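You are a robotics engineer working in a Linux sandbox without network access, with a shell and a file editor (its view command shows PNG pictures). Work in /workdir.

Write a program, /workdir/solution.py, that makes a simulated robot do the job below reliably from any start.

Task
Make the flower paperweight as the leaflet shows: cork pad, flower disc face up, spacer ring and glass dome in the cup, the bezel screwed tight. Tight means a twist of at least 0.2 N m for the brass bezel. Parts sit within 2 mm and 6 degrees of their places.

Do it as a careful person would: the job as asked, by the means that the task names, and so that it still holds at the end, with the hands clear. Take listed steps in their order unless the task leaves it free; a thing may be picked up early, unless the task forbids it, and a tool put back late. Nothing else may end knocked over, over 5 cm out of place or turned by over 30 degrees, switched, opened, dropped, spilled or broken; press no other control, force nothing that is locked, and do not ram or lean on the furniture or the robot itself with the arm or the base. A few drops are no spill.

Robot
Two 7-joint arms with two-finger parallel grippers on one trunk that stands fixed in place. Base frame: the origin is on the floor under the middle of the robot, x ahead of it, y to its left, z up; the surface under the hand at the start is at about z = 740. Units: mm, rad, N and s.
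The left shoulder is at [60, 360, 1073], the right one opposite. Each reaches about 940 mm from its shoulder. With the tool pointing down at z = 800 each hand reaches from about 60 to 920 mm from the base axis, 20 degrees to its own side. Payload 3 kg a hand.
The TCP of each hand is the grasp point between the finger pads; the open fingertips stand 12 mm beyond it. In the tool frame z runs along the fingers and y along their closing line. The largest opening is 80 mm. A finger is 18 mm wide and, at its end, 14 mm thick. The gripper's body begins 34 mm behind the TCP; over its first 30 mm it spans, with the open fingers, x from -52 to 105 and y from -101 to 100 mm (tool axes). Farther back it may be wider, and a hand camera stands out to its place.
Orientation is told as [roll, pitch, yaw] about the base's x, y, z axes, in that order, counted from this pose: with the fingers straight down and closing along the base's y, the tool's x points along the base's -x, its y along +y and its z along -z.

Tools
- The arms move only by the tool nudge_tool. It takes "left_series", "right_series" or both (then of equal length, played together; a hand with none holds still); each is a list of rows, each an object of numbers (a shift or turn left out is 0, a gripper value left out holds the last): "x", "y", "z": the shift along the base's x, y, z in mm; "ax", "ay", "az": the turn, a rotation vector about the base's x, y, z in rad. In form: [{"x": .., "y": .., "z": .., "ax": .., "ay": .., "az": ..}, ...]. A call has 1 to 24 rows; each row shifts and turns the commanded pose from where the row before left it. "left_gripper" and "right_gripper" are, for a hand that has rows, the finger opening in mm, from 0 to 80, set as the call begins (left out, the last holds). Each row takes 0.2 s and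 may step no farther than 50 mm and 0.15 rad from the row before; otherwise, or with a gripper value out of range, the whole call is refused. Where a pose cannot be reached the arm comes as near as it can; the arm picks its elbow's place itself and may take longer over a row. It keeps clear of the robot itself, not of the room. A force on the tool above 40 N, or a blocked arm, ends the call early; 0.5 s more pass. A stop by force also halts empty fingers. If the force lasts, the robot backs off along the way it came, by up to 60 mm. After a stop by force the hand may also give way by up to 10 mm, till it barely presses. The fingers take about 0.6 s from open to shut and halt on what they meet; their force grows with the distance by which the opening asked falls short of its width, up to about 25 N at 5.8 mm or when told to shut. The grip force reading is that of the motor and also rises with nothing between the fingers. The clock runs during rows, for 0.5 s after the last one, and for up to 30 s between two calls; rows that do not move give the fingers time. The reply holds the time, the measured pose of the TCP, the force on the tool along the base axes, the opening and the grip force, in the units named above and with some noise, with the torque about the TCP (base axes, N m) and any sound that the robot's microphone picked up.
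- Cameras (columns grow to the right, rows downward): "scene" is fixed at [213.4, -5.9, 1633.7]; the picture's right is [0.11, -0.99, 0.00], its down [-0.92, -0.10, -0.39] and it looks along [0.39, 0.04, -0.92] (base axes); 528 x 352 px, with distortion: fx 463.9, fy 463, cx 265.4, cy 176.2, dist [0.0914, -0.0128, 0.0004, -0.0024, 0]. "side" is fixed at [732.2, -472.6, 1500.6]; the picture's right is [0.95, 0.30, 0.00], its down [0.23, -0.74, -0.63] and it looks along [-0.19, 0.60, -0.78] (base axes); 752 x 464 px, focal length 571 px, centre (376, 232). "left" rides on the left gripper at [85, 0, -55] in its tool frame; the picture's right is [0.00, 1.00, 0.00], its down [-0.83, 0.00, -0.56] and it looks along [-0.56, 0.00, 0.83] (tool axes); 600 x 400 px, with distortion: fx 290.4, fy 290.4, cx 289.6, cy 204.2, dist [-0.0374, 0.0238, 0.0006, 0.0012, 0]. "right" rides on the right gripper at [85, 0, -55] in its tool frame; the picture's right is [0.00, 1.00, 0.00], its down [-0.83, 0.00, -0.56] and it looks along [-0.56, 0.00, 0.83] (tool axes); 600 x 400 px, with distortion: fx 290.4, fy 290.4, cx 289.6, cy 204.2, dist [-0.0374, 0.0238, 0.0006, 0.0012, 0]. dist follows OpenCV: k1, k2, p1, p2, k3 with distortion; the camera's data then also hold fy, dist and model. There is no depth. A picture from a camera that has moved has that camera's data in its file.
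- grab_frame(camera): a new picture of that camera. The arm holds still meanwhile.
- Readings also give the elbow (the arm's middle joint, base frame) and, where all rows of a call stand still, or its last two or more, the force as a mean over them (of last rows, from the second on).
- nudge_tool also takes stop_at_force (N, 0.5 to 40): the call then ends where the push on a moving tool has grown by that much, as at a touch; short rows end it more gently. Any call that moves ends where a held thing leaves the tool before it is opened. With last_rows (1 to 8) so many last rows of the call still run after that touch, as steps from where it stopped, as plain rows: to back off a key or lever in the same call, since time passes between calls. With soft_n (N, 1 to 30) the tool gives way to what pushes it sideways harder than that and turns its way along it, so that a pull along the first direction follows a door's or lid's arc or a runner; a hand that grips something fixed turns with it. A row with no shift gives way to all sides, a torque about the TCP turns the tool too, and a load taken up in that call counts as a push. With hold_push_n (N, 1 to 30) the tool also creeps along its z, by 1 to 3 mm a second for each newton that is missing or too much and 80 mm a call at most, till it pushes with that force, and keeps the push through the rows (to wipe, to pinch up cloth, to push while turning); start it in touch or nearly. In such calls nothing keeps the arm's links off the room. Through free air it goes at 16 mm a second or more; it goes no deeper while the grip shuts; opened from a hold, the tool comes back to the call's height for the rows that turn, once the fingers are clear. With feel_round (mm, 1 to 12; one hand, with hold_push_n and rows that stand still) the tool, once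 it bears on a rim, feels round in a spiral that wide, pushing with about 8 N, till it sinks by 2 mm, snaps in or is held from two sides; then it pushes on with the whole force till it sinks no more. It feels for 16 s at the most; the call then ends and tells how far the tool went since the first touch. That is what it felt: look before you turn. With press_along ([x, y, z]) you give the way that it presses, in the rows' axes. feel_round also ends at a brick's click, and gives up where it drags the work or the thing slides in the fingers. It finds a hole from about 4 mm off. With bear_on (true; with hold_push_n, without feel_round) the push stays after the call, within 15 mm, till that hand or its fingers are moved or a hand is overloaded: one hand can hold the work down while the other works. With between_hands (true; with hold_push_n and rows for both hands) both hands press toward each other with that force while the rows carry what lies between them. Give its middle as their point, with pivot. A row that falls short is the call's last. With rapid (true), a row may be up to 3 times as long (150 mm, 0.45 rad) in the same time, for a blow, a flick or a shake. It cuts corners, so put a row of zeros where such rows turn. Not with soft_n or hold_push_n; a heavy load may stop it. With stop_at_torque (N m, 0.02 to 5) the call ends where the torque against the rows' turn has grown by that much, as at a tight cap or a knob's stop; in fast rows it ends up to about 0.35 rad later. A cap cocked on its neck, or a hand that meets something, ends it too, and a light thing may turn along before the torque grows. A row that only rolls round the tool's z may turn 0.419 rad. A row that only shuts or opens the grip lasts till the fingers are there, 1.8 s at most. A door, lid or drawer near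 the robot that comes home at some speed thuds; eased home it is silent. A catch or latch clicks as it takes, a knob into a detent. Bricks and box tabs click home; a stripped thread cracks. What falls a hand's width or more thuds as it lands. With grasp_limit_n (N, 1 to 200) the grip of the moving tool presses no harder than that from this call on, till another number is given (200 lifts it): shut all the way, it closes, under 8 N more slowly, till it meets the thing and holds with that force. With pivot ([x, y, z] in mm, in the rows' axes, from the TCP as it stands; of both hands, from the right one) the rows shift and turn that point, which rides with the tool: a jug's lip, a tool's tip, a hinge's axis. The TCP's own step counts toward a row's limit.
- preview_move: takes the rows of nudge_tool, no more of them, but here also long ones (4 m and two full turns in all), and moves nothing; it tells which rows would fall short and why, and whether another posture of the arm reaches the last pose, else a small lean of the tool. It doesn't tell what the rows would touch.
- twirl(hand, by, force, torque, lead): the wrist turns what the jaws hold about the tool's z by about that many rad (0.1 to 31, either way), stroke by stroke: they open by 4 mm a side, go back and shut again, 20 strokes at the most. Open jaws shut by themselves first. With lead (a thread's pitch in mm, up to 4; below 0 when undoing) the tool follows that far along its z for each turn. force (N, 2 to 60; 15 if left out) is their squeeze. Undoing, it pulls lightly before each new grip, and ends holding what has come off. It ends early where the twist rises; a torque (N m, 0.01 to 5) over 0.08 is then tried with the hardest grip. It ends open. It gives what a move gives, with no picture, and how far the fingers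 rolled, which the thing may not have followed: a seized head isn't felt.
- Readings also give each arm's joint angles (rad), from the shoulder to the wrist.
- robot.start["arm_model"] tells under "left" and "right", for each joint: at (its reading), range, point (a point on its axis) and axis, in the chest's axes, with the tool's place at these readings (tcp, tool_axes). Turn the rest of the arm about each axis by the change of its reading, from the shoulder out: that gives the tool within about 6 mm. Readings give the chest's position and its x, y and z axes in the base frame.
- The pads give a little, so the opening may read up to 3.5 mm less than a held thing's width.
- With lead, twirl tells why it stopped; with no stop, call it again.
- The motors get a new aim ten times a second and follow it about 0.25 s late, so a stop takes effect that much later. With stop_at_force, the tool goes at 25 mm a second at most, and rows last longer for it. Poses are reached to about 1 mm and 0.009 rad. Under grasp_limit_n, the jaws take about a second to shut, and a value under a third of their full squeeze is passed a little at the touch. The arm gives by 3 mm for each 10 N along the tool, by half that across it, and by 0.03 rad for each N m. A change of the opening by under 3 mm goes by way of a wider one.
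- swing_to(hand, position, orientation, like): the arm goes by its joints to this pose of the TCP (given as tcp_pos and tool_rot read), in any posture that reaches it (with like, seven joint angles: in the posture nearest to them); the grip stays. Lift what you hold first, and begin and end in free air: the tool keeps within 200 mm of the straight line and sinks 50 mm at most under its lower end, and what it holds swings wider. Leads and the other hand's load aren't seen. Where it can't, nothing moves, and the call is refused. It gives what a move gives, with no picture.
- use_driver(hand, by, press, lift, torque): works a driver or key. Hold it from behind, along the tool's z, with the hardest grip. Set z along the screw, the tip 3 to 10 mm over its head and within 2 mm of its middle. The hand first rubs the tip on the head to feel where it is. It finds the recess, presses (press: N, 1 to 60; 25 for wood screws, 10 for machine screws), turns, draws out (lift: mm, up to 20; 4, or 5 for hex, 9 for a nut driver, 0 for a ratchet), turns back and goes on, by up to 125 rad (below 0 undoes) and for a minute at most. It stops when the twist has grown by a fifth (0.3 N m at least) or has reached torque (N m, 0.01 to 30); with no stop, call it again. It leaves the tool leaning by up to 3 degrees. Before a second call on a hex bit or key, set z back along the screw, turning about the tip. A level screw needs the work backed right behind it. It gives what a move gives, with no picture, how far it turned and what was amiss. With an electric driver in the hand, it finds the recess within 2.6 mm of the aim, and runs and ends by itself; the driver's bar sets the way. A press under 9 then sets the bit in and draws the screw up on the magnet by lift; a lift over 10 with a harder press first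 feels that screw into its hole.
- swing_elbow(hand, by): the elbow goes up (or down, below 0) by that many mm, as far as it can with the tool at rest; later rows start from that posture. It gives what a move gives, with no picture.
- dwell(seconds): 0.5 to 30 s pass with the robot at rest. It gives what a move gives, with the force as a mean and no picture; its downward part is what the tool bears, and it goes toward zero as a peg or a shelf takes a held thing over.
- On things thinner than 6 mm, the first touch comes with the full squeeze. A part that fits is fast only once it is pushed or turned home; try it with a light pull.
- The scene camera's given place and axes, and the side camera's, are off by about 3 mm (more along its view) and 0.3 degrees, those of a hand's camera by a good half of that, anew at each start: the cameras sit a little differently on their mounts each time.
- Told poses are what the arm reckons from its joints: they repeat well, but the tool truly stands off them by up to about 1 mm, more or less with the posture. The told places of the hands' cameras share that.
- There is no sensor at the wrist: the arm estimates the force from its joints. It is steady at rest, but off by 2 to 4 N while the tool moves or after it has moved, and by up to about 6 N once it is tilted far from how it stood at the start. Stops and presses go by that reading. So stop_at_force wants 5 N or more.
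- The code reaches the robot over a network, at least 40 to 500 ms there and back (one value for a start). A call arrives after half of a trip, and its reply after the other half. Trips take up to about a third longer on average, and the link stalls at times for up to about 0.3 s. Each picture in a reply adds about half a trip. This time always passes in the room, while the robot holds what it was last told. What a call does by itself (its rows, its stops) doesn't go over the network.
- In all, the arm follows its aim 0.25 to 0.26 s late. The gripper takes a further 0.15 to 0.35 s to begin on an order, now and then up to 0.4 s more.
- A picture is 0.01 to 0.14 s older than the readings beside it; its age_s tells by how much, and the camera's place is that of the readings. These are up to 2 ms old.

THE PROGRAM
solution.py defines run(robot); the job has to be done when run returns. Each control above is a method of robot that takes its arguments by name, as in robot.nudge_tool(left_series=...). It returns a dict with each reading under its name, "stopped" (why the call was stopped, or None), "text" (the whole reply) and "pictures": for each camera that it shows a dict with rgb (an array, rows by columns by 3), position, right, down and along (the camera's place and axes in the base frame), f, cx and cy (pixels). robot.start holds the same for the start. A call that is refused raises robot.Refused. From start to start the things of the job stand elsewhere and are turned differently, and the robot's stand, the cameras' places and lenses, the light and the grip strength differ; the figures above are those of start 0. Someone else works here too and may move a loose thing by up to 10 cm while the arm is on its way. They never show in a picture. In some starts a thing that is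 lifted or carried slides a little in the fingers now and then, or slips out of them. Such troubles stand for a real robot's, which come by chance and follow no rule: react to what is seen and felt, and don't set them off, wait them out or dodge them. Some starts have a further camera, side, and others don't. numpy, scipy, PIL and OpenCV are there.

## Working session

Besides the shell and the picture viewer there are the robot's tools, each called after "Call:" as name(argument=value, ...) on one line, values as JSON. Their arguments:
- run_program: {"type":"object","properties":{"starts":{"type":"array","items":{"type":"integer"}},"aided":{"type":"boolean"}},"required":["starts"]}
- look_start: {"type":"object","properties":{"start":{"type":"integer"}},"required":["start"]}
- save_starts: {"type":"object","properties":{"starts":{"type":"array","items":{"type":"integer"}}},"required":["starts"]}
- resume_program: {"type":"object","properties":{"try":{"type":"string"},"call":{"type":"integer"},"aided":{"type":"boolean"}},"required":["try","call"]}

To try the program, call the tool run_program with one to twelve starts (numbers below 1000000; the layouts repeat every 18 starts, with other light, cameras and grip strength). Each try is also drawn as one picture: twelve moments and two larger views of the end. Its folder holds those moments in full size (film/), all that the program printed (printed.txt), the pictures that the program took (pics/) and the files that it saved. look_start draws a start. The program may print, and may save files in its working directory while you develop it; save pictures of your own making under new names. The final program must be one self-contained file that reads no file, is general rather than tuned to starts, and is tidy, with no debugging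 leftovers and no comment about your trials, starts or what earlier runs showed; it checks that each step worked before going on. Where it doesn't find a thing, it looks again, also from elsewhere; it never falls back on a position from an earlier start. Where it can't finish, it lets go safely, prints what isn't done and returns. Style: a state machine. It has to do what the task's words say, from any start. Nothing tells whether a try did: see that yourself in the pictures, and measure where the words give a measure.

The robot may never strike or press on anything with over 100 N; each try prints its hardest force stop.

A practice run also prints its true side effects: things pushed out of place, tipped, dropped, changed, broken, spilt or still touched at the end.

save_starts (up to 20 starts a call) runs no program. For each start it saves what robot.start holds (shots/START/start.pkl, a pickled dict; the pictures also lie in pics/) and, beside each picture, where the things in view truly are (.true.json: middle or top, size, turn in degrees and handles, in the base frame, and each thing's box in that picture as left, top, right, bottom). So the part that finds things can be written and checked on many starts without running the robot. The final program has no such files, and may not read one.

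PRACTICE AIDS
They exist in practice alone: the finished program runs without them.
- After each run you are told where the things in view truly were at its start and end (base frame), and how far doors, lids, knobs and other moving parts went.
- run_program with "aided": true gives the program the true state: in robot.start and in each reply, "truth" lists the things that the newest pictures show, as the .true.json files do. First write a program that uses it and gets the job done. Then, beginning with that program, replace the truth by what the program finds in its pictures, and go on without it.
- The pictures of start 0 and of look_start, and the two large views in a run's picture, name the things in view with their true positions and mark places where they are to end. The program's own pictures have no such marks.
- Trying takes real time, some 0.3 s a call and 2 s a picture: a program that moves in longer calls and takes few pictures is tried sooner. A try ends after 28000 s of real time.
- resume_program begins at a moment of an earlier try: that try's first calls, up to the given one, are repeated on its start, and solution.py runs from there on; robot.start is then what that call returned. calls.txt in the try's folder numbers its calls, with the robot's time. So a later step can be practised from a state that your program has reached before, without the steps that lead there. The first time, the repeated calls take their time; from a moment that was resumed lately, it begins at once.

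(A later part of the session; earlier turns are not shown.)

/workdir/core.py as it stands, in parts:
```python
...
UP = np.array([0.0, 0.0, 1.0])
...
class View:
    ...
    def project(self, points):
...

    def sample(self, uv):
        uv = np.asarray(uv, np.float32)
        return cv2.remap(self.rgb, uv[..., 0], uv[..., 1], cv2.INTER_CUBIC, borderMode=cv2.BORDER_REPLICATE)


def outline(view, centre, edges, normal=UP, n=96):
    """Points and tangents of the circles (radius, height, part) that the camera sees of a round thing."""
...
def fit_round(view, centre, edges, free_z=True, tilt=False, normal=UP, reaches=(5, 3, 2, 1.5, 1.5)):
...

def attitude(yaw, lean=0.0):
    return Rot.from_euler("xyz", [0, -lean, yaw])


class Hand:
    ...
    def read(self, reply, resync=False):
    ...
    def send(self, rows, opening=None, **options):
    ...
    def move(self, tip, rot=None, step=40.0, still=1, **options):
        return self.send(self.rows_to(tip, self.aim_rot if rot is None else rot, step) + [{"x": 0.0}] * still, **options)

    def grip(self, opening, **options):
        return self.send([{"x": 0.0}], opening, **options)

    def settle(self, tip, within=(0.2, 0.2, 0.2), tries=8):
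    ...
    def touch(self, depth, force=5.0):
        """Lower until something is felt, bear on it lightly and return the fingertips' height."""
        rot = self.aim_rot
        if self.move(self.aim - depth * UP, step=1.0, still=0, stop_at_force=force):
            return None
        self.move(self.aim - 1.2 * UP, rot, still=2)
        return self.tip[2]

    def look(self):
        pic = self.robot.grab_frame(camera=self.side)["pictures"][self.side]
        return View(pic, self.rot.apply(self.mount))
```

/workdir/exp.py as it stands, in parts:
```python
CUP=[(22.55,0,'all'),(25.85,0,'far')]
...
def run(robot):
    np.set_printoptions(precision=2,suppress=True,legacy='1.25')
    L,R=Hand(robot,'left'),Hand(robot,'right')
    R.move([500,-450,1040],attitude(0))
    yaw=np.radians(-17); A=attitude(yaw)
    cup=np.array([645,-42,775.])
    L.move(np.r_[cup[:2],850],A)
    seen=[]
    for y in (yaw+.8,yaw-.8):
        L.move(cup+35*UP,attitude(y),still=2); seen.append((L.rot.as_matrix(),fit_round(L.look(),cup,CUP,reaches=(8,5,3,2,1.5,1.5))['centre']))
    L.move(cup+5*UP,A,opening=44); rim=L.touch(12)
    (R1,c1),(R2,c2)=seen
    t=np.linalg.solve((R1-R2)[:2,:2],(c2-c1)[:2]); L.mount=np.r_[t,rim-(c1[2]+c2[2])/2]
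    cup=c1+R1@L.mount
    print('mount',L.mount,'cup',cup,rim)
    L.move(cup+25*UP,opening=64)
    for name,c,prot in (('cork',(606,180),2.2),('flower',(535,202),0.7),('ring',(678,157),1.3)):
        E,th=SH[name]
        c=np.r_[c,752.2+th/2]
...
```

Call:
run_program(starts=[0])

```text
start 0: the program ran to its end; ended at 134 s after 93 calls; force stops 0; side effects: none; picture: runs/006_start0/film.png
truly, at the start (base frame, mm): marble base middle [630.0, -59.0, 757.0], turned -133.0 degrees; cork pad middle [607.0, 180.0, 754.0], turned -107.0 degrees; flower disc middle [535.0, 202.0, 753.0], turned -107.0 degrees; spacer ring middle [679.0, 157.0, 753.0], turned -107.0 degrees; glass dome middle [672.0, -184.0, 755.0], turned -8.0 degrees; brass bezel middle [529.0, -207.0, 746.0], turned -144.0 degrees; letter t block middle [630.0, -320.0, 752.0], turned -93.0 degrees; letter n block middle [560.0, -385.0, 752.0], turned -92.0 degrees; disc rest middle [607.0, 180.0, 746.0], turned -107.0 degrees; letter h block middle [635.0, -385.0, 752.0], turned -86.0 degrees; fern block middle [706.0, -355.0, 752.0], turned -88.0 degrees; leaflet middle [844.0, 10.0, 873.0], turned -90.0 degrees; type chase middle [650.0, -530.0, 747.0], turned -90.0 degrees
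truly, at the end (base frame, mm): marble base middle [630.0, -60.0, 757.0], turned -133.0 degrees; cork pad middle [647.0, -42.0, 765.0], turned -108.0 degrees; flower disc middle [647.0, -41.0, 769.0], turned -107.0 degrees; spacer ring middle [646.0, -37.0, 776.0], turned -107.0 degrees; glass dome middle [672.0, -184.0, 755.0], turned -8.0 degrees; brass bezel middle [529.0, -207.0, 746.0], turned -144.0 degrees; leaflet middle [844.0, 10.0, 873.0], turned -90.0 degrees; disc rest middle [607.0, 180.0, 746.0], turned -107.0 degrees; letter t block middle [630.0, -320.0, 752.0], turned -93.0 degrees; letter n block middle [560.0, -385.0, 752.0], turned -92.0 degrees; fern block middle [706.0, -355.0, 752.0], turned -88.0 degrees; letter h block middle [635.0, -385.0, 752.0], turned -86.0 degrees; type chase middle [650.0, -530.0, 747.0], turned -90.0 degrees; leaflet middle [847.0, -530.0, 873.0], turned -90.0 degrees; daisy block middle [706.0, -695.0, 752.0], turned -88.0 degrees
mount [ 1.49  3.83 -0.39] cup [646.43 -37.58 772.39] 775.200023999992
cork on rest [607.07 181.65 754.7 ] 0.34375
table 740.3000239999919
(7, array([ 0.1 , -0.14,  0.1 ]))
width 42.9 11.9 [607.28 181.31 754.5 ] [-0.7 -0.7  0.1]
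in hand expect [0.  0.  0.2] free [ 2.5   2.98 -3.42] 0.6458333333333334 fixed [-1.91  1.3   0.2 ] 0.4270833333333333 tilt [-1.44  2.14  0.37] [ 2.82  1.29 57.22] 0.6145833333333334 42.9
cup [647.14 -37.72 770.55] 0.4155844155844156 [645.95 -37.76 772.39]
(8, array([-0.73, -0.34, -0.8 ]))
touch 1.1999999999999318 [-0.33 -0.44 -2.2 ] [-0.5  0.   1.9]
[-0.23 -0.64 -3.2 ] [-0.2  0.3  0.8]
flower on rest [535.68 204.41 753.2 ] 0.4583333333333333
table 740.3000959998719
(3, array([-0.05,  0.39,  0.1 ]))
width 42.9 11.8 [535.72 204.89 753.1 ] [ 0.3 -0.7  0.1]
in hand expect [0.  0.  0.2] free [ 1.98  3.02 -2.36] 0.875 fixed [-1.13  2.02  0.2 ] 0.4166666666666667 tilt [-1.72  2.    1.33] [ 1.96  2.13 57.23] 0.6041666666666666 42.9
cup [646.51 -38.11 771.03] 0.37662337662337664 [645.95 -37.72 772.39]
(8, array([-0.51, -0.13,  0.3 ]))
touch 0.2999999999999545 [-0.21 -0.73 -1.6 ] [-1.3 -0.1  1.9]
[-0.02 -0.35 -1.7 ] [-0.7  0.3  2.3]
ring on rest [678.92 157.05 753.7 ] 0.3125
table 740.400023999992
(1, array([ 0.1 , -0.26, -0.1 ]))
width 42.9 11.1 [679.12 156.79 753.6 ] [-0.6 -0.6  0. ]
in hand expect [0.  0.  0.3] free [-0.19 -0.75  0.04] 0.3072916666666667 fixed [-0.43 -0.73  0.3 ] 0.328125 tilt [ 3.15  0.16 -2.74] [-3.1   7.43 56.73] 0.3854166666666667 42.9
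cup [648.41 -38.24 768.13] 0.4025974025974026 [646.16 -37.45 772.39]
(2, array([ 0.14, -0.03, -0.3 ]))
touch 0.7000239999439373 [ 0.45 -0.21 -1.8 ] [-0.3 -0.2  2.3]
[-0.28 -0.23 -2.4 ] [-0.8 -0.1  1.9]
```

```bash
cd /workdir; cat > crop.py <<'E'
import sys,cv2,numpy as np
# crop.py out cols files... : centre crop near fingertips, turned upright
out,cols=sys.argv[1],int(sys.argv[2]); ims=[]
for f in sys.argv[3:]:
    i=cv2.imread(f)[::-1,::-1][30:250,170:450]
    i=cv2.resize(i,None,fx=1.4,fy=1.4,interpolation=cv2.INTER_CUBIC)
    cv2.putText(i,f.split('/')[-1][:-4],(5,15),0,.5,(0,0,255),1); ims.append(i)
while len(ims)%cols: ims.append(ims[0]*0)
cv2.imwrite(out,np.vstack([np.hstack(ims[k:k+cols]) for k in range(0,len(ims),cols)]))
E
F=($(ls runs/006*/pics/*_left.png | tail -15)); python3 crop.py pics/a.png 4 ${F[@]:1:4} ${F[@]:6:4} ${F[@]:11:4}
```

```text
(no output)
```

View /workdir/pics/a.png

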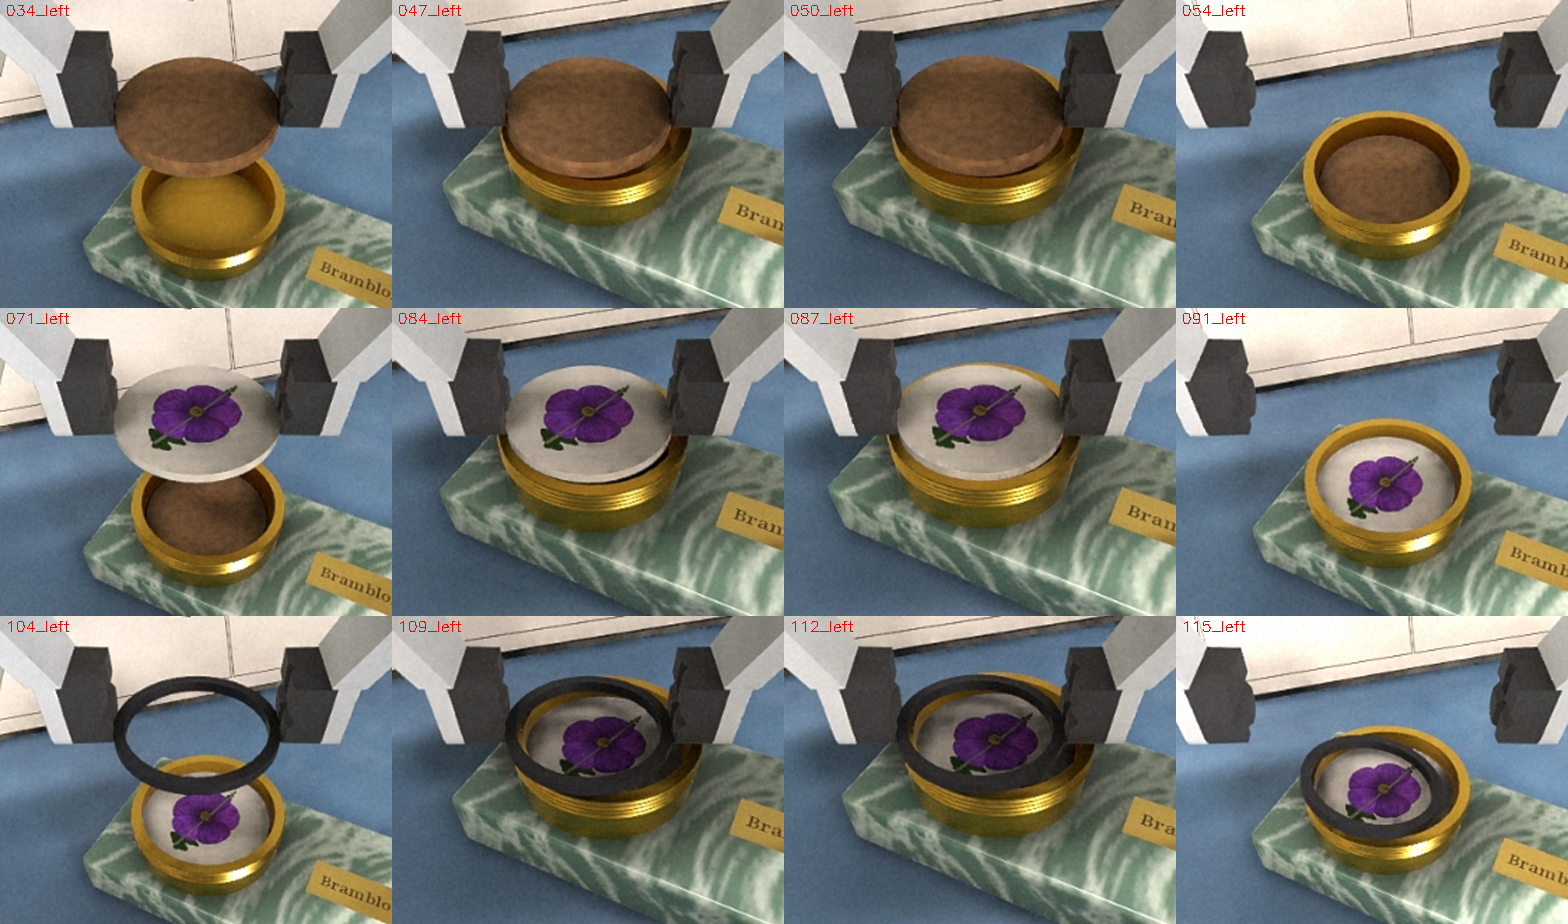

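```bash
cd /workdir; python3 - <<'E'
s=open('core.py').read()
s=s.replace('''def attitude(''','''def search_round(view, guess, edges, span=7.0, heights=(0.0,)):
    """The place within span of the guess where the picture's edges agree best with the outline."""
    offsets, tangents, _ = outline(view, guess, edges, n=64)
    uv = view.project(guess + offsets)
    along = view.project(guess + offsets + 0.1 * tangents) - uv
    twice = 2 * np.arctan2(along[:, 1], along[:, 0])
    grid = np.arange(-span, span + 0.01, 0.5)
    places = guess + np.stack(np.meshgrid(grid, grid, heights), -1).reshape(-1, 3)
    uv = view.project(places[:, None] + offsets).astype(np.float32)
    field = cv2.remap(view.edge_field(), uv[..., 0], uv[..., 1], cv2.INTER_LINEAR)
    score = -(field[..., 0] * np.cos(twice) + field[..., 1] * np.sin(twice)).mean(1)
    return places[np.argmax(score)]


def edge_field(rgb, floor=6.0):
    smooth = cv2.GaussianBlur(rgb, (0, 0), 0.8)
    gx, gy = cv2.Sobel(smooth, -1, 1, 0) / 8, cv2.Sobel(smooth, -1, 0, 1) / 8
    xx, yy, xy = (gx * gx).sum(2), (gy * gy).sum(2), (gx * gy).sum(2)
    energy = xx + yy
    return np.dstack([xx - yy, 2 * xy]) / (energy + floor * np.sqrt(energy) + floor)[..., None]


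def locate(view, guess, edges, span=7.0, free_z=True, heights=(0.0,), **options):
    start = search_round(view, np.array(guess, float), edges, span, heights)
    return fit_round(view, start, edges, free_z, reaches=(3, 2, 1.5, 1.5), **options)


def attitude(''')
s=s.replace('''    def sample(self''','''    def edge_field(self):
        if not hasattr(self, "field"):
            self.field = edge_field(self.rgb)
        return self.field

    def sample(self''')
open('core.py','w').write(s)
s=open('exp.py').read()
s=s.replace("fit_round(L.look(),cup,CUP,reaches=(8,5,3,2,1.5,1.5))","locate(L.look(),cup,CUP,heights=(-4,-2,0,2,4))").replace('fit_round(','locate(')
s=s.replace("        L.look()\n","")
s+='''
    DOME=[(22,0,'near'),(19,0,'near')]
    c=np.array([671,-184,744.3])
    L.move(L.aim*[1,1,0]+820*UP); L.move(np.r_[c[:2],820]); L.move(c+45*UP,still=2)
    f=locate(L.look(),c,DOME,free_z=False); c=f['centre']; print('dome',c,f['share'])
    L.move(np.r_[c[:2],749],step=15,still=2); z0=L.tip[2]
    L.grip(0,grasp_limit_n=15); print('width',L.width,L.tip,L.force)
    L.move(L.aim+60*UP,step=15); L.move(cup+45*UP,still=2)
    v=L.look(); guess=L.tip+UP*(744.3-z0)
    f=locate(v,guess,DOME); g=locate(v,guess,DOME,free_z=False); print('in hand',guess-L.tip,f['centre']-L.tip,f['share'],g['centre']-L.tip,g['share'])
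    k2=locate(v,cup,CUP,free_z=False); print('cup',k2['centre'],k2['share'])
    goal=np.r_[(k2['centre']-g['centre']+L.tip)[:2],rim+z0-740.2+1.5]
    L.move(goal+4*UP,step=15); print(L.settle(goal,(.3,.3,.6),tries=4))
    z=L.touch(10); print('dome foot - rim',z-(z0-740.2)-rim,L.force)
    L.grip(56); L.move(cup+45*UP,step=15,still=2); v=L.look(); print(locate(v,cup+UP,DOME)['centre'])
    BEZ=[(20.2,0,'all'),(28.5,0,'far')]
    c=np.array([528,-207,751.2])
    L.move(np.r_[c[:2],820],opening=78); L.move(c+30*UP,still=2)
    f=locate(L.look(),c,BEZ,free_z=False); c=f['centre']; print('bezel',c,f['share'])
    L.move(np.r_[c[:2],742.5],step=15,still=2); z0=L.tip[2]
    L.grip(0,grasp_limit_n=200); print('width',L.width,L.tip,L.force)
    L.move(L.aim+80*UP,step=15); L.move(cup+45*UP,still=2)
    v=L.look(); guess=L.tip+UP*(751.2-z0)
    f=locate(v,guess,BEZ); g=locate(v,guess,BEZ,free_z=False); print('in hand',guess-L.tip,f['centre']-L.tip,f['share'],g['centre']-L.tip,g['share'])
    goal=np.r_[(k2['centre']-g['centre']+L.tip)[:2],rim+z0-740.2+2]
    L.move(goal+30*UP); L.move(goal+4*UP,step=3,stop_at_force=6); print(L.settle(goal,(.3,.3,.6),tries=4))
    z=L.touch(14); print('bezel foot - rim',z-(z0-740.2)-rim,L.force,L.tip); L.look()
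'''
open('exp.py','w').write(s)
E
cat core.py exp.py > solution.py
```

```text
(no output)
```

Call:
run_program(starts=[0])

```text
start 0: the program crashed; ended at 157 s after 102 calls; force stops 0; side effects: none; picture: runs/007_start0/film.png
truly, at the start (base frame, mm): marble base middle [630.0, -59.0, 757.0], turned -133.0 degrees; cork pad middle [607.0, 180.0, 754.0], turned -107.0 degrees; flower disc middle [535.0, 202.0, 753.0], turned -107.0 degrees; spacer ring middle [679.0, 157.0, 753.0], turned -107.0 degrees; glass dome middle [672.0, -184.0, 755.0], turned -8.0 degrees; brass bezel middle [529.0, -207.0, 746.0], turned -144.0 degrees; letter t block middle [630.0, -320.0, 752.0], turned -93.0 degrees; letter n block middle [560.0, -385.0, 752.0], turned -92.0 degrees; disc rest middle [607.0, 180.0, 746.0], turned -107.0 degrees; letter h block middle [635.0, -385.0, 752.0], turned -86.0 degrees; fern block middle [706.0, -355.0, 752.0], turned -88.0 degrees; leaflet middle [844.0, 10.0, 873.0], turned -90.0 degrees; type chase middle [650.0, -530.0, 747.0], turned -90.0 degrees
truly, at the end (base frame, mm): marble base middle [630.0, -59.0, 757.0], turned -133.0 degrees; cork pad middle [647.0, -42.0, 765.0], turned -113.0 degrees; flower disc middle [647.0, -41.0, 769.0], turned -107.0 degrees; spacer ring middle [646.0, -42.0, 772.0], turned -107.0 degrees; glass dome middle [672.0, -184.0, 755.0], turned -8.0 degrees; brass bezel middle [529.0, -207.0, 746.0], turned -144.0 degrees; leaflet middle [844.0, 10.0, 873.0], turned -90.0 degrees; disc rest middle [607.0, 180.0, 746.0], turned -107.0 degrees; letter t block middle [630.0, -320.0, 752.0], turned -93.0 degrees; letter n block middle [560.0, -385.0, 752.0],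 turned -92.0 degrees; fern block middle [706.0, -355.0, 752.0], turned -88.0 degrees; letter h block middle [635.0, -385.0, 752.0], turned -86.0 degrees; type chase middle [650.0, -530.0, 747.0], turned -90.0 degrees; leaflet middle [847.0, -530.0, 873.0], turned -90.0 degrees; daisy block middle [706.0, -695.0, 752.0], turned -88.0 degrees
mount [-1.49  0.37  2.89] cup [645.44 -41.92 775.65] 775.500023999992
cork on rest [606.19 179.3  754.7 ] 0.8854166666666666
table 740.0
(4, array([-0.12,  0.41, -0.1 ]))
width 42.9 11.5 [606.08 179.71 754.1 ] [-0.1 -0.4  0. ]
in hand expect [0.  0.  0.4] free [-0.14 -0.2  -0.58] 0.96875 fixed [-0.98 -0.3   0.4 ] 0.5416666666666666 tilt [-0.33 -0.21 -0.4 ] [ 0.23 -0.15 57.3 ] 0.96875 42.9
cup [645.44 -41.89 775.42] 0.7467532467532467 [645.3  -41.85 775.65]
(8, array([-0.35,  0.26,  0.2 ]))
touch -0.2000239999920268 [ 0.08 -0.35 -3.6 ] [ 0.5 -0.8  3.5]
[-0.22  0.15 -4.6 ] [ 0.6 -0.3  0.9]
flower on rest [534.35 201.93 753.2 ] 1.0
table 740.3
(7, array([ 0.25,  0.07, -0.1 ]))
width 42.9 12.0 [534.5 202.  752.9] [ 0.  -0.7 -0.6]
in hand expect [0.  0.  0.4] free [-0.62 -0.53  1.31] 0.8645833333333334 fixed [ 0.18 -0.54  0.4 ] 0.5520833333333334 tilt [-0.15 -0.54  0.89] [-0.51  0.19 57.3 ] 0.8645833333333334 42.9
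cup [645.51 -41.92 775.68] 0.7597402597402597 [645.53 -41.92 775.65]
(6, array([ 0.08, -0.15,  0.1 ]))
touch -0.2000239999920268 [ 0.48  0.35 -2.1 ] [-2.4 -1.   2.4]
[ 0.57  0.83 -2.1 ] [-2.3  1.1  2.3]
ring on rest [677.58 157.01 753.7 ] 0.9427083333333334
table 740.5
(2, array([ 0.31, -0.13,  0.1 ]))
width 42.9 11.6 [677.89 156.88 753.9 ] [-0.6 -0.4 -0.1]
in hand expect [0.  0.  0.1] free [-0.11 -0.84  0.11] 0.9635416666666666 fixed [-0.1  -0.84  0.1 ] 0.9635416666666666 tilt [-0.13 -0.83  0.13] [ 0.12  0.33 57.3 ] 0.96875 42.9
cup [645.55 -42.26 775.58] 0.8831168831168831 [645.5  -42.24 775.65]
(2, array([-0.05, -0.06, -0.1 ]))
touch -0.10002399999200406 [ 0.85 -0.33 -2.6 ] [-0.4 -0.1  2.2]
[ 0.45 -0.03 -3.9 ] [-0.1  0.1  0.2]
dome [ 670.71 -183.87  744.3 ] 1.0
width 0.0 [ 666.  -169.   789.4] [-0.7 -0.2 -0.3]
in hand [  0.    0.  -45.1] [ -4.86  -6.05 -50.13] 0.32926829268292684 [ -7.19  -4.79 -45.1 ] 0.3875
cup [645.39 -42.   775.65] 1.0
(4, array([0.35, 0.5 , 1.1 ]))
Traceback (most recent call last):
  File "solution.py", line 253, in run
    z=L.touch(10); print('dome foot - rim',z-(z0-740.2)-rim,L.force)
                                           ~^^~~~~~~~~~
TypeError: unsupported operand type(s) for -: 'NoneType' and 'float'
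```

```bash
cd /workdir; sed -n 80,96p runs/007*/calls.txt | tr '\n' ';'; cat > exp.py <<'E'

CUP=[(22.55,0,'all'),(25.85,0,'far')]
def run(robot):
    np.set_printoptions(precision=2,suppress=True,legacy='1.25')
    if 'left_tcp_pos' not in robot.start: robot.start=robot.dwell(seconds=.5)
    O,L=Hand(robot,'left'),Hand(robot,'right')
    O.move(O.aim+100*UP); O.move([500,400,1000],attitude(0))
    yaw=np.radians(10); A=attitude(yaw)
    cup=np.array([645,-42,775.])
    L.move(np.r_[cup[:2],850],A)
    seen=[]
    for y in (yaw+.8,yaw-.8):
        L.move(cup+35*UP,attitude(y),still=2); seen.append((L.rot.as_matrix(),locate(L.look(),cup,CUP,heights=(-4,-2,0,2,4))['centre']))
    L.move(cup+5*UP,A,opening=46); rim=L.touch(12)
    (R1,c1),(R2,c2)=seen
    t=np.linalg.solve((R1-R2)[:2,:2],(c2-c1)[:2]); L.mount=np.r_[t,rim-(c1[2]+c2[2])/2]
    cup=c1+R1@L.mount
    print('mount',L.mount,'cup',cup,rim)
    L.move(cup+25*UP,opening=64)
    DOME=[(22,0,'near'),(19,0,'near')]
    c=np.array([671,-184,744.3])
    L.move(L.aim*[1,1,0]+820*UP); L.move(np.r_[c[:2],820]); L.move(c+45*UP,still=2)
    f=locate(L.look(),c,DOME); c=f['centre']; print('dome',c,f['share'])
    L.move(np.r_[c[:2],749],step=15,still=2); z0=L.tip[2]
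    L.grip(0,grasp_limit_n=15); print('width',L.width,L.tip,L.force)
    L.move(L.aim+60*UP,step=15); L.move(cup+45*UP,still=2)
    v=L.look(); guess=L.tip+UP*(744.3-z0)
    f=locate(v,guess,DOME); g=locate(v,guess,DOME,free_z=False); print('in hand',guess-L.tip,f['centre']-L.tip,f['share'],g['centre']-L.tip,g['share'])
    k2=locate(v,cup,CUP,free_z=False); print('cup',k2['centre'],k2['share'])
    goal=np.r_[(k2['centre']-f['centre']+L.tip)[:2],rim+z0-740.2+1.5]
    L.move(goal+4*UP,step=15); print(L.settle(goal,(.3,.3,.6),tries=4))
    z=L.touch(10); print('dome foot - rim',z-(z0-740.2)-rim,L.force)
    L.grip(56); L.move(cup+45*UP,step=15,still=2); v=L.look(); print(locate(v,cup+UP,DOME)['centre'])
    BEZ=[(20.2,0,'all'),(28.5,0,'far')]
    c=np.array([528,-207,751.2])
    L.move(np.r_[c[:2],820],opening=78); L.move(c+30*UP,still=2)
    f=locate(L.look(),c,BEZ); c=f['centre']; print('bezel',c,f['share'])
    L.move(np.r_[c[:2],742.5],step=15,still=2); z0=L.tip[2]
    L.grip(0,grasp_limit_n=200); print('width',L.width,L.tip,L.force)
    L.move(L.aim+80*UP,step=15); L.move(cup+45*UP,still=2)
    v=L.look(); guess=L.tip+UP*(751.2-z0)
    f=locate(v,guess,BEZ); g=locate(v,guess,BEZ,free_z=False); print('in hand',guess-L.tip,f['centre']-L.tip,f['share'],g['centre']-L.tip,g['share'])
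    goal=np.r_[(k2['centre']-f['centre']+L.tip)[:2],rim+z0-740.2+2]
    L.move(goal+30*UP); print(L.move(goal+4*UP,step=3,stop_at_force=6)); print(L.settle(goal,(.3,.3,.6),tries=4))
    z=L.touch(14); print('bezel foot - rim',z-(z0-740.2)-rim,L.force,L.tip); L.look(); robot.dwell(seconds=.5)
E
cat core.py exp.py > solution.py
```

```text
80 124.5 s nudge_tool;81 126.3 s nudge_tool;82 128.1 s nudge_tool;83 130.2 s nudge_tool;84 131.4 s nudge_tool;85 132.6 s nudge_tool;86 134.0 s nudge_tool;87 134.1 s grab_frame;88 135.1 s nudge_tool;89 136.9 s nudge_tool;90 138.2 s nudge_tool;91 138.4 s grab_frame;92 139.3 s nudge_tool;93 142.5 s nudge_tool;94 144.1 s nudge_tool;95 146.0 s nudge_tool;96 146.2 s grab_frame;
```

Call:
resume_program(try="007_start0", call=86)

```text
start 0: the program ran to its end; ended at 201 s after 46 calls; force stops 4, the hardest at 57 N; side effects: pw dome is still touched; picture: runs/008_start0/film.png
truly, at the start (base frame, mm): marble base middle [630.0, -59.0, 757.0], turned -133.0 degrees; cork pad middle [607.0, 180.0, 754.0], turned -107.0 degrees; flower disc middle [535.0, 202.0, 753.0], turned -107.0 degrees; spacer ring middle [679.0, 157.0, 753.0], turned -107.0 degrees; glass dome middle [672.0, -184.0, 755.0], turned -8.0 degrees; brass bezel middle [529.0, -207.0, 746.0], turned -144.0 degrees; letter t block middle [630.0, -320.0, 752.0], turned -93.0 degrees; letter n block middle [560.0, -385.0, 752.0], turned -92.0 degrees; disc rest middle [607.0, 180.0, 746.0], turned -107.0 degrees; letter h block middle [635.0, -385.0, 752.0], turned -86.0 degrees; fern block middle [706.0, -355.0, 752.0], turned -88.0 degrees; leaflet middle [844.0, 10.0, 873.0], turned -90.0 degrees; type chase middle [650.0, -530.0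, 747.0], turned -90.0 degrees
truly, at the end (base frame, mm): marble base middle [631.0, -59.0, 757.0], turned -133.0 degrees; cork pad middle [647.0, -42.0, 765.0], turned -113.0 degrees; flower disc middle [648.0, -41.0, 769.0], turned -107.0 degrees; spacer ring middle [648.0, -42.0, 771.0], turned -107.0 degrees; glass dome middle [648.0, -41.0, 788.0], turned -8.0 degrees; brass bezel middle [530.0, -210.0, 746.0], turned -142.0 degrees; leaflet middle [844.0, 10.0, 873.0], turned -90.0 degrees; disc rest middle [607.0, 180.0, 746.0], turned -107.0 degrees
mount [1.27 0.44 0.2 ] cup [646.8  -43.48 774.98] 775.0
dome [ 671.8  -184.9   743.94] 0.9390243902439024
width 36.9 [ 672.38 -185.    748.9 ] [-0.1  1.4 -0.3]
in hand [ 0.   0.  -4.5] [-0.66 -1.14 -4.88] 0.8902439024390244 [-0.96 -1.19 -4.5 ] 0.9
cup [646.58 -43.23 774.98] 0.6883116883116883
(2, array([-0.27, -0.11,  0.2 ]))
dome foot - rim -1.6999700000204712 [-0.1 -1.   2.9]
[646.7  -42.84 777.02]
bezel [ 528.95 -208.2   750.95] 1.0
width 58.5 [ 528.18 -208.22  741.7 ] [ 0.   0.8 -1.1]
in hand [0.  0.  9.5] [ 3.74 -5.5  10.21] 0.23376623376623376 [ 4.51 -5.15  9.5 ] 0.22077922077922077
False
(4, array([ 4.49,  2.97, 24.12]))
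bezel foot - rim 26.322366798814187 [-4.9 -1.9  6.5] [647.33 -34.64 802.82]
```

```bash
cd /workdir; F=($(ls runs/008*/pics/*_right.png | tail -6)); python3 crop.py pics/a.png 3 ${F[@]}; tail -14 runs/008*/calls.txt | tr '\n' ';'
```

```text
119 185.0 s nudge_tool;120 187.2 s nudge_tool;121 189.5 s nudge_tool;122 189.6 s grab_frame;123 190.8 s nudge_tool;124 192.4 s nudge_tool;125 193.9 s nudge_tool;126 194.9 s nudge_tool;127 195.9 s nudge_tool;128 196.9 s nudge_tool;129 198.3 s nudge_tool;130 199.5 s nudge_tool;131 199.6 s grab_frame;132 200.8 s dwell;
```

View /workdir/pics/a.png

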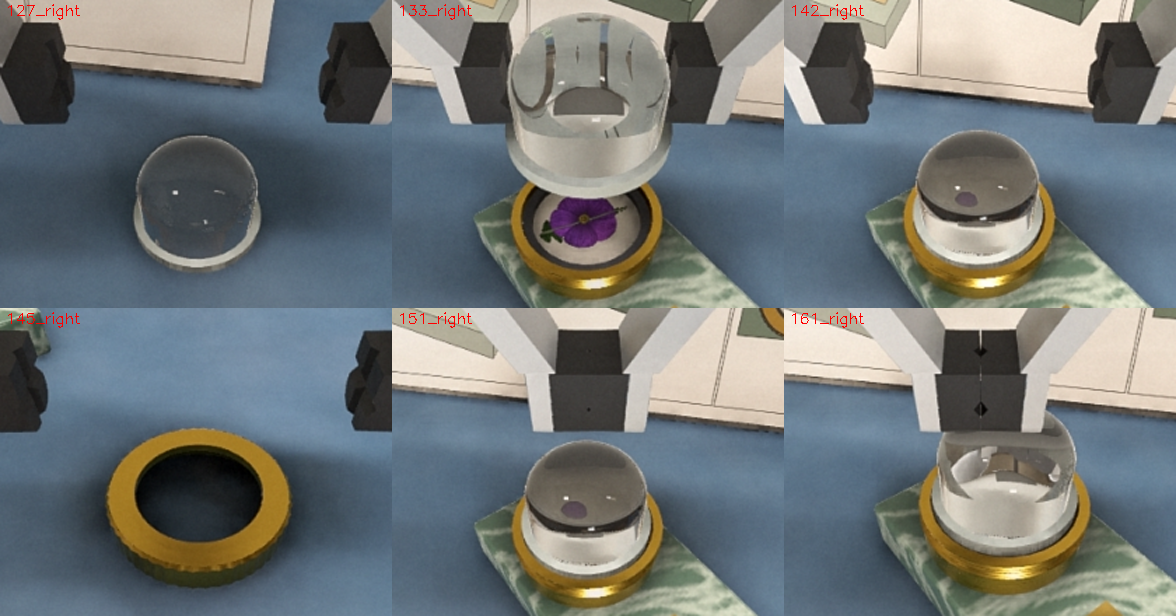

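```bash
cd /workdir; tail -22 runs/008*/calls.txt | head -9| tr '\n' ';'; cat > exp.py <<'E'

CUP=[(22.55,0,'all'),(25.85,0,'far')]
def show(tag,L):
    r=L.reply; print(tag,r['t'],L.tip,np.round(L.rot.as_euler('xyz'),3),'F',L.force,'T',L.torque,'w',L.width,r[L.side+'_gripper_force'],r['stopped'],[l for l in r['text'].split('\n') if not l.startswith(('left','right','chest','t:','stopped'))])
def run(robot):
    np.set_printoptions(precision=2,suppress=True,legacy='1.25')
    if 'left_tcp_pos' not in robot.start: robot.start=robot.dwell(seconds=.5)
    O,L=Hand(robot,'left'),Hand(robot,'right'); L.mount=np.array([1.27,.44,.2]); L.aim_rot=attitude(np.radians(10))
    cup=np.array([646.6,-43.2,775.]); rim=775
    show('start',L)
    BEZ=[(20.2,0,'all'),(28.5,0,'far')]
    c=np.array([528.95,-208.2,751.])
    L.move(np.r_[c[:2],742.5],step=15,still=2); z0=L.tip[2]; show('down',L)
    L.grip(0,grasp_limit_n=200); show('grip',L)
    L.move(L.aim,still=4); show('wait',L)
    L.move(L.aim+10*UP,step=5); show('lift',L); L.look()
    L.move(L.aim+70*UP,step=15); show('lift',L)
    if L.width<50: return
    L.move(cup+45*UP,still=2); show('over',L)
    if L.width<50: return
    v=L.look(); guess=L.tip+UP*(751.2-z0)
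    f=locate(v,guess,BEZ); g=locate(v,guess,BEZ,free_z=False); print('in hand',guess-L.tip,f['centre']-L.tip,f['share'],g['centre']-L.tip,g['share'])
    goal=np.r_[(cup-f['centre']+L.tip)[:2],rim+z0-740.2+2]
    L.move(goal+30*UP)
    if not L.move(goal+4*UP,step=3,stop_at_force=6): return show('stop',L)
    print(L.settle(goal,(.3,.3,.6),tries=4))
    z=L.touch(14); print('bezel foot - rim',z-(z0-740.2)-rim,L.force,L.tip); L.look(); robot.dwell(seconds=.5)
E
cat core.py exp.py > solution.py
```

```text
111 175.0 s nudge_tool;112 176.2 s nudge_tool;113 177.8 s nudge_tool;114 177.9 s grab_frame;115 180.0 s nudge_tool;116 181.2 s nudge_tool;117 181.4 s grab_frame;118 183.1 s nudge_tool;119 185.0 s nudge_tool;
```

Call:
resume_program(try="008_start0", call=116)

```text
start 0: the program ran to its end; ended at 207 s after 18 calls; force stops 0; side effects: pw bezel is still touched; picture: runs/009_start0/film.png
truly, at the start (base frame, mm): marble base middle [630.0, -59.0, 757.0], turned -133.0 degrees; cork pad middle [607.0, 180.0, 754.0], turned -107.0 degrees; flower disc middle [535.0, 202.0, 753.0], turned -107.0 degrees; spacer ring middle [679.0, 157.0, 753.0], turned -107.0 degrees; glass dome middle [672.0, -184.0, 755.0], turned -8.0 degrees; brass bezel middle [529.0, -207.0, 746.0], turned -144.0 degrees; letter t block middle [630.0, -320.0, 752.0], turned -93.0 degrees; letter n block middle [560.0, -385.0, 752.0], turned -92.0 degrees; disc rest middle [607.0, 180.0, 746.0], turned -107.0 degrees; letter h block middle [635.0, -385.0, 752.0], turned -86.0 degrees; fern block middle [706.0, -355.0, 752.0], turned -88.0 degrees; leaflet middle [844.0, 10.0, 873.0], turned -90.0 degrees; type chase middle [650.0, -530.0, 747.0], turned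 -90.0 degrees
truly, at the end (base frame, mm): marble base middle [631.0, -59.0, 757.0], turned -133.0 degrees; flower disc middle [647.0, -41.0, 769.0], turned -107.0 degrees; spacer ring middle [647.0, -42.0, 772.0], turned -107.0 degrees; glass dome middle [647.0, -42.0, 788.0], turned -8.0 degrees; brass bezel middle [647.0, -42.0, 778.0], turned -144.0 degrees; leaflet middle [844.0, 10.0, 873.0], turned -90.0 degrees; disc rest middle [607.0, 180.0, 746.0], turned -107.0 degrees
start 181.2 [ 527.48 -207.03  780.8 ] [-0.    0.    0.17] F [-1.8  0.9 -0.1] T [-0.03  0.04  0.02] w 77.9 0.0 None []
down 182.9 [ 528.47 -207.83  742.1 ] [-0.    0.    0.17] F [-1.2  0.7 -1.6] T [-0.05 -0.09 -0.03] w 77.9 0.1 None []
grip 184.6 [ 528.38 -207.83  742.1 ] [-0.    0.    0.17] F [-0.1  1.  -2. ] T [-0.1   0.05  0.05] w 58.5 25.1 None []
wait 186.2 [ 528.38 -207.83  742.1 ] [-0.    0.    0.17] F [ 0.7  0.9 -1.9] T [-0.12  0.08  0.02] w 58.5 24.9 None []
lift 187.4 [ 528.37 -208.13  752.  ] [-0.    0.    0.17] F [ 1.8  1.2 -2.8] T [-0.06  0.28 -0.05] w 58.5 25.1 None []
lift 189.5 [ 528.77 -208.13  822.  ] [-0.    0.    0.17] F [-1.2  1.  -1.4] T [-0.07 -0.02  0.  ] w 58.5 24.8 None []
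over 191.7 [646.48 -43.23 819.9 ] [-0.    0.    0.17] F [-0.5 -0.7 -2.2] T [-0.08  0.02  0.04] w 58.5 24.6 None []
in hand [0.  0.  9.1] [ 0.06 -0.7   9.47] 0.935064935064935 [ 0.62 -0.62  9.1 ] 0.9155844155844156
(4, array([0.44, 0.58, 0.8 ]))
bezel foot - rim -2.6000299999075196 [-1.2  0.7  2.3] [646.98 -42.23 774.3 ]
```

```bash
cd /workdir; cat > pre.py <<'E'

CUP=[(22.55,0,'all'),(25.85,0,'far')]
def show(tag,L):
    r=L.reply; print(tag,r['t'],L.tip,np.round(L.rot.as_euler('xyz'),2),'F',L.force,'T',L.torque,'w',L.width,r[L.side+'_gripper_force'],r['stopped'],[l for l in r['text'].split('\n') if not l.startswith(('left','right','chest','t:','stopped'))])
def begin(robot):
    np.set_printoptions(precision=2,suppress=True,legacy='1.25')
    if 'left_tcp_pos' not in robot.start: robot.start=robot.dwell(seconds=.5)
    return Hand(robot,'left'),Hand(robot,'right')
E
cat > exp.py <<'E'
def run(robot):
    O,L=begin(robot)
    show('start',L)
    for k in range(5):
        L.read(robot.twirl(hand='right',by=3,force=15,torque=0.3,lead=1.0),True); show('twirl',L)
        robot.grab_frame(camera='scene')
        if L.reply['stopped']: break
    L.move(L.aim+40*UP); L.look()
E
cat core.py pre.py exp.py > solution.py
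```

```text
(no output)
```

Call:
resume_program(try="009_start0", call=134)

```text
start 0: the program ran to its end; ended at 317 s after 12 calls; force stops 0; side effects: none; picture: runs/010_start0/film.png
truly, at the start (base frame, mm): marble base middle [630.0, -59.0, 757.0], turned -133.0 degrees; cork pad middle [607.0, 180.0, 754.0], turned -107.0 degrees; flower disc middle [535.0, 202.0, 753.0], turned -107.0 degrees; spacer ring middle [679.0, 157.0, 753.0], turned -107.0 degrees; glass dome middle [672.0, -184.0, 755.0], turned -8.0 degrees; brass bezel middle [529.0, -207.0, 746.0], turned -144.0 degrees; letter t block middle [630.0, -320.0, 752.0], turned -93.0 degrees; letter n block middle [560.0, -385.0, 752.0], turned -92.0 degrees; disc rest middle [607.0, 180.0, 746.0], turned -107.0 degrees; letter h block middle [635.0, -385.0, 752.0], turned -86.0 degrees; fern block middle [706.0, -355.0, 752.0], turned -88.0 degrees; leaflet middle [844.0, 10.0, 873.0], turned -90.0 degrees; type chase middle [650.0, -530.0, 747.0], turned -90.0 degrees
truly, at the end (base frame, mm): marble base middle [646.0, -19.0, 757.0], turned 92.0 degrees; glass dome middle [647.0, -43.0, 788.0], turned -143.0 degrees; brass bezel middle [646.0, -43.0, 775.0], turned 91.0 degrees; leaflet middle [844.0, 10.0, 873.0], turned -90.0 degrees; disc rest middle [607.0, 180.0, 746.0], turned -107.0 degrees; letter t block middle [630.0, -320.0, 752.0], turned -93.0 degrees; fern block middle [706.0, -355.0, 752.0], turned -88.0 degrees
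start 207.6 [646.38 -42.13 774.5 ] [-0.    0.    0.17] F [-0.8  1.1  2.4] T [-0.15 -0.02  0.14] w 58.1 24.5 None []
twirl 223.7 [646.52 -42.11 774.1 ] [-0.    0.   -0.74] F [0.5 1.9 0.3] T [-0.24  0.17  0.1 ] w 73.7 0.1 None ['fingers rolled: 3.002', 'strokes: 3']
twirl 248.1 [646.83 -42.95 774.1 ] [-0.    0.01 -0.6 ] F [-0.9  0.9 -0.1] T [-0.04 -0.14 -0.07] w 73.7 0.1 None ['fingers rolled: 3.002', 'strokes: 3']
twirl 265.1 [646.85 -42.64 774.  ] [-0.    0.01 -1.51] F [-1.6  0.9 -0.9] T [-0.15 -0.18  0.2 ] w 73.7 0.1 None ['fingers rolled: 3.002', 'strokes: 2']
twirl 288.9 [646.4  -42.37 772.9 ] [ 0.    0.01 -1.38] F [ 0.8  0.6 -1.4] T [-0.09  0.12  0.04] w 73.3 0.2 None ['fingers rolled: 3.002', 'strokes: 3']
twirl 315.4 [646.46 -43.35 773.2 ] [ 0.01  0.01 -1.24] F [ 1.4  1.  -0.2] T [-0.16  0.27  0.03] w 73.7 0.1 None ['fingers rolled: 3.002', 'strokes: 3']
```

```bash
cd /workdir; python3 - <<'E'
import cv2,glob,numpy as np
fs=sorted(glob.glob('runs/010*/pics/*_scene.png'))[-5:]
ims=[cv2.resize(cv2.imread(f)[40:260,200:460],None,fx=1.5,fy=1.5) for f in fs]
f=sorted(glob.glob('runs/010*/pics/*_right.png'))[-1]
ims.append(cv2.resize(cv2.imread(f)[::-1,::-1][0:330,100:490],(390,330)))
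cv2.imwrite('pics/a.png',np.vstack([np.hstack(ims[:3]),np.hstack(ims[3:])]))
E
```

```text
(no output)
```

View /workdir/pics/a.png

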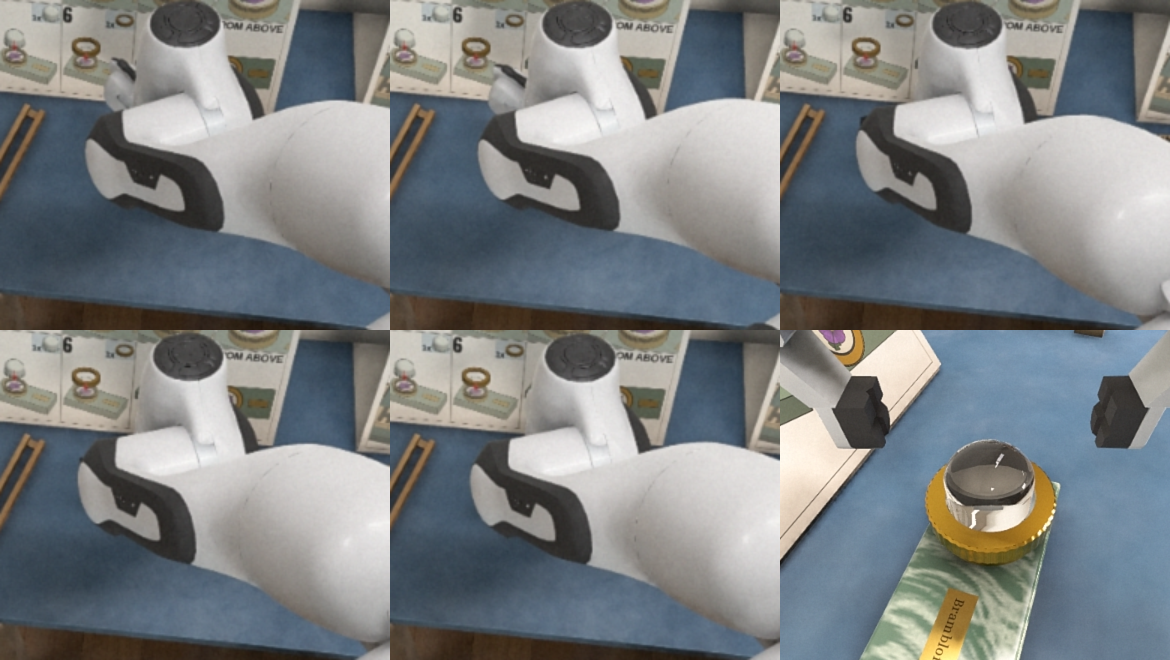

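```bash
cd /workdir; cat > exp.py <<'E'
def run(robot):
    O,L=begin(robot)
    show('start',L)
    c=np.array([646.5,-42.3,774.3])
    L.grip(68)
    for k in range(10):
        L.move(np.r_[c[:2],775],attitude(.9)); 
        r=robot.grab_frame(camera='right'); print([ (t['name'][:6],t['centre'][2],t['yaw']) for t in r['truth'] if t['name'] in('marble base','brass bezel','glass dome')])
        L.grip(0); 
        ok=L.send([{'az':-.1}]*16+[{'x':0}]*3,hold_push_n=22,stop_at_torque=.4); L.read(L.reply,True); show('turn',L)
        L.move(L.tip,still=2); L.grip(68)
        if not ok: break
    L.move(np.r_[c[:2],775],attitude(.9)); L.move(L.aim+40*UP); L.look()
E
cat core.py pre.py exp.py > solution.py
```

```text
(no output)
```

Call:
resume_program(try="009_start0", call=134, aided=true)

```text
start 0: the program ran to its end; ended at 232 s after 16 calls; force stops 1, the hardest at 40 N; side effects: none; picture: runs/011_start0/film.png
truly, at the start (base frame, mm): marble base middle [630.0, -59.0, 757.0], turned -133.0 degrees; cork pad middle [607.0, 180.0, 754.0], turned -107.0 degrees; flower disc middle [535.0, 202.0, 753.0], turned -107.0 degrees; spacer ring middle [679.0, 157.0, 753.0], turned -107.0 degrees; glass dome middle [672.0, -184.0, 755.0], turned -8.0 degrees; brass bezel middle [529.0, -207.0, 746.0], turned -144.0 degrees; letter t block middle [630.0, -320.0, 752.0], turned -93.0 degrees; letter n block middle [560.0, -385.0, 752.0], turned -92.0 degrees; disc rest middle [607.0, 180.0, 746.0], turned -107.0 degrees; letter h block middle [635.0, -385.0, 752.0], turned -86.0 degrees; fern block middle [706.0, -355.0, 752.0], turned -88.0 degrees; leaflet middle [844.0, 10.0, 873.0], turned -90.0 degrees; type chase middle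 [650.0, -530.0, 747.0], turned -90.0 degrees
truly, at the end (base frame, mm): marble base middle [631.0, -60.0, 757.0], turned -133.0 degrees; glass dome middle [648.0, -42.0, 788.0], turned -8.0 degrees; brass bezel middle [647.0, -42.0, 778.0], turned 109.0 degrees; leaflet middle [844.0, 10.0, 873.0], turned -90.0 degrees; disc rest middle [607.0, 180.0, 746.0], turned -107.0 degrees; letter n block middle [560.0, -385.0, 752.0], turned -92.0 degrees
start 207.6 [646.38 -42.13 774.5 ] [-0.    0.    0.17] F [-0.8  1.1  2.4] T [-0.15 -0.02  0.14] w 58.1 24.5 None []
[('marble', 757.0, -133.0), ('glass ', 788.0, -8.0), ('brass ', 778.0, -141.0)]
turn 217.4 [648.3  -43.22 769.4 ] [ 0.   -0.01 -0.7 ] F [-8.5 -6.8 21.5] T [-0.1  0.1  0. ] w 57.8 25.7 None []
[('marble', 757.0, -133.0), ('glass ', 788.0, -8.0), ('brass ', 778.0, 129.0)]
turn 224.9 [647.39 -42.83 760.3 ] [-0.   -0.   -0.94] F [-3.3  1.   0.1] T [-0.13 -0.07  0.08] w 58.5 25.2 stopped in row 6 (right hand): the torque grew by the amount asked; the commanded pose is now the measured one ['stops so far: 1, the hardest at 40 N']
```

```bash
cd /workdir; cat > exp.py <<'E'
def run(robot):
    O,L=begin(robot)
    c=np.array([646.5,-42.3,774.3])
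    L.grip(68); L.move(np.r_[c[:2],790],attitude(.9)); L.grip(44)
    for k in range(11):
        L.move(np.r_[c[:2],787],attitude(.9)); 
        r=robot.grab_frame(camera='right'); print([ (t['name'][:6],t['centre'],t['yaw']) for t in r['truth'] if t['name'] in('marble base','brass bezel','glass dome')])
        z=L.touch(12); 
        L.move(np.r_[c[:2],z-8],attitude(.9),step=2,still=2); 
        for i in range(1): L.move(L.aim+np.r_[L.force[:2]*.35,0],still=2)
        print('z',round(z,2),L.tip,L.force,L.torque[2],end=' | ')
        for y in (.7,.1,-.5,-.7):
            L.move(L.aim,attitude(y),still=3); print(round(L.tip[2],1),L.torque[2],round(L.rot.as_euler('xyz')[2]-y,3),end='; ')
        print(L.force,L.width,L.reply['text'].split('\n')[-1][:60])
        L.move(np.r_[c[:2],787],step=4)
    L.move(np.r_[c[:2],787],attitude(.9)); L.move(L.aim+40*UP); L.look()
E
cat core.py pre.py exp.py > solution.py
```

```text
(no output)
```

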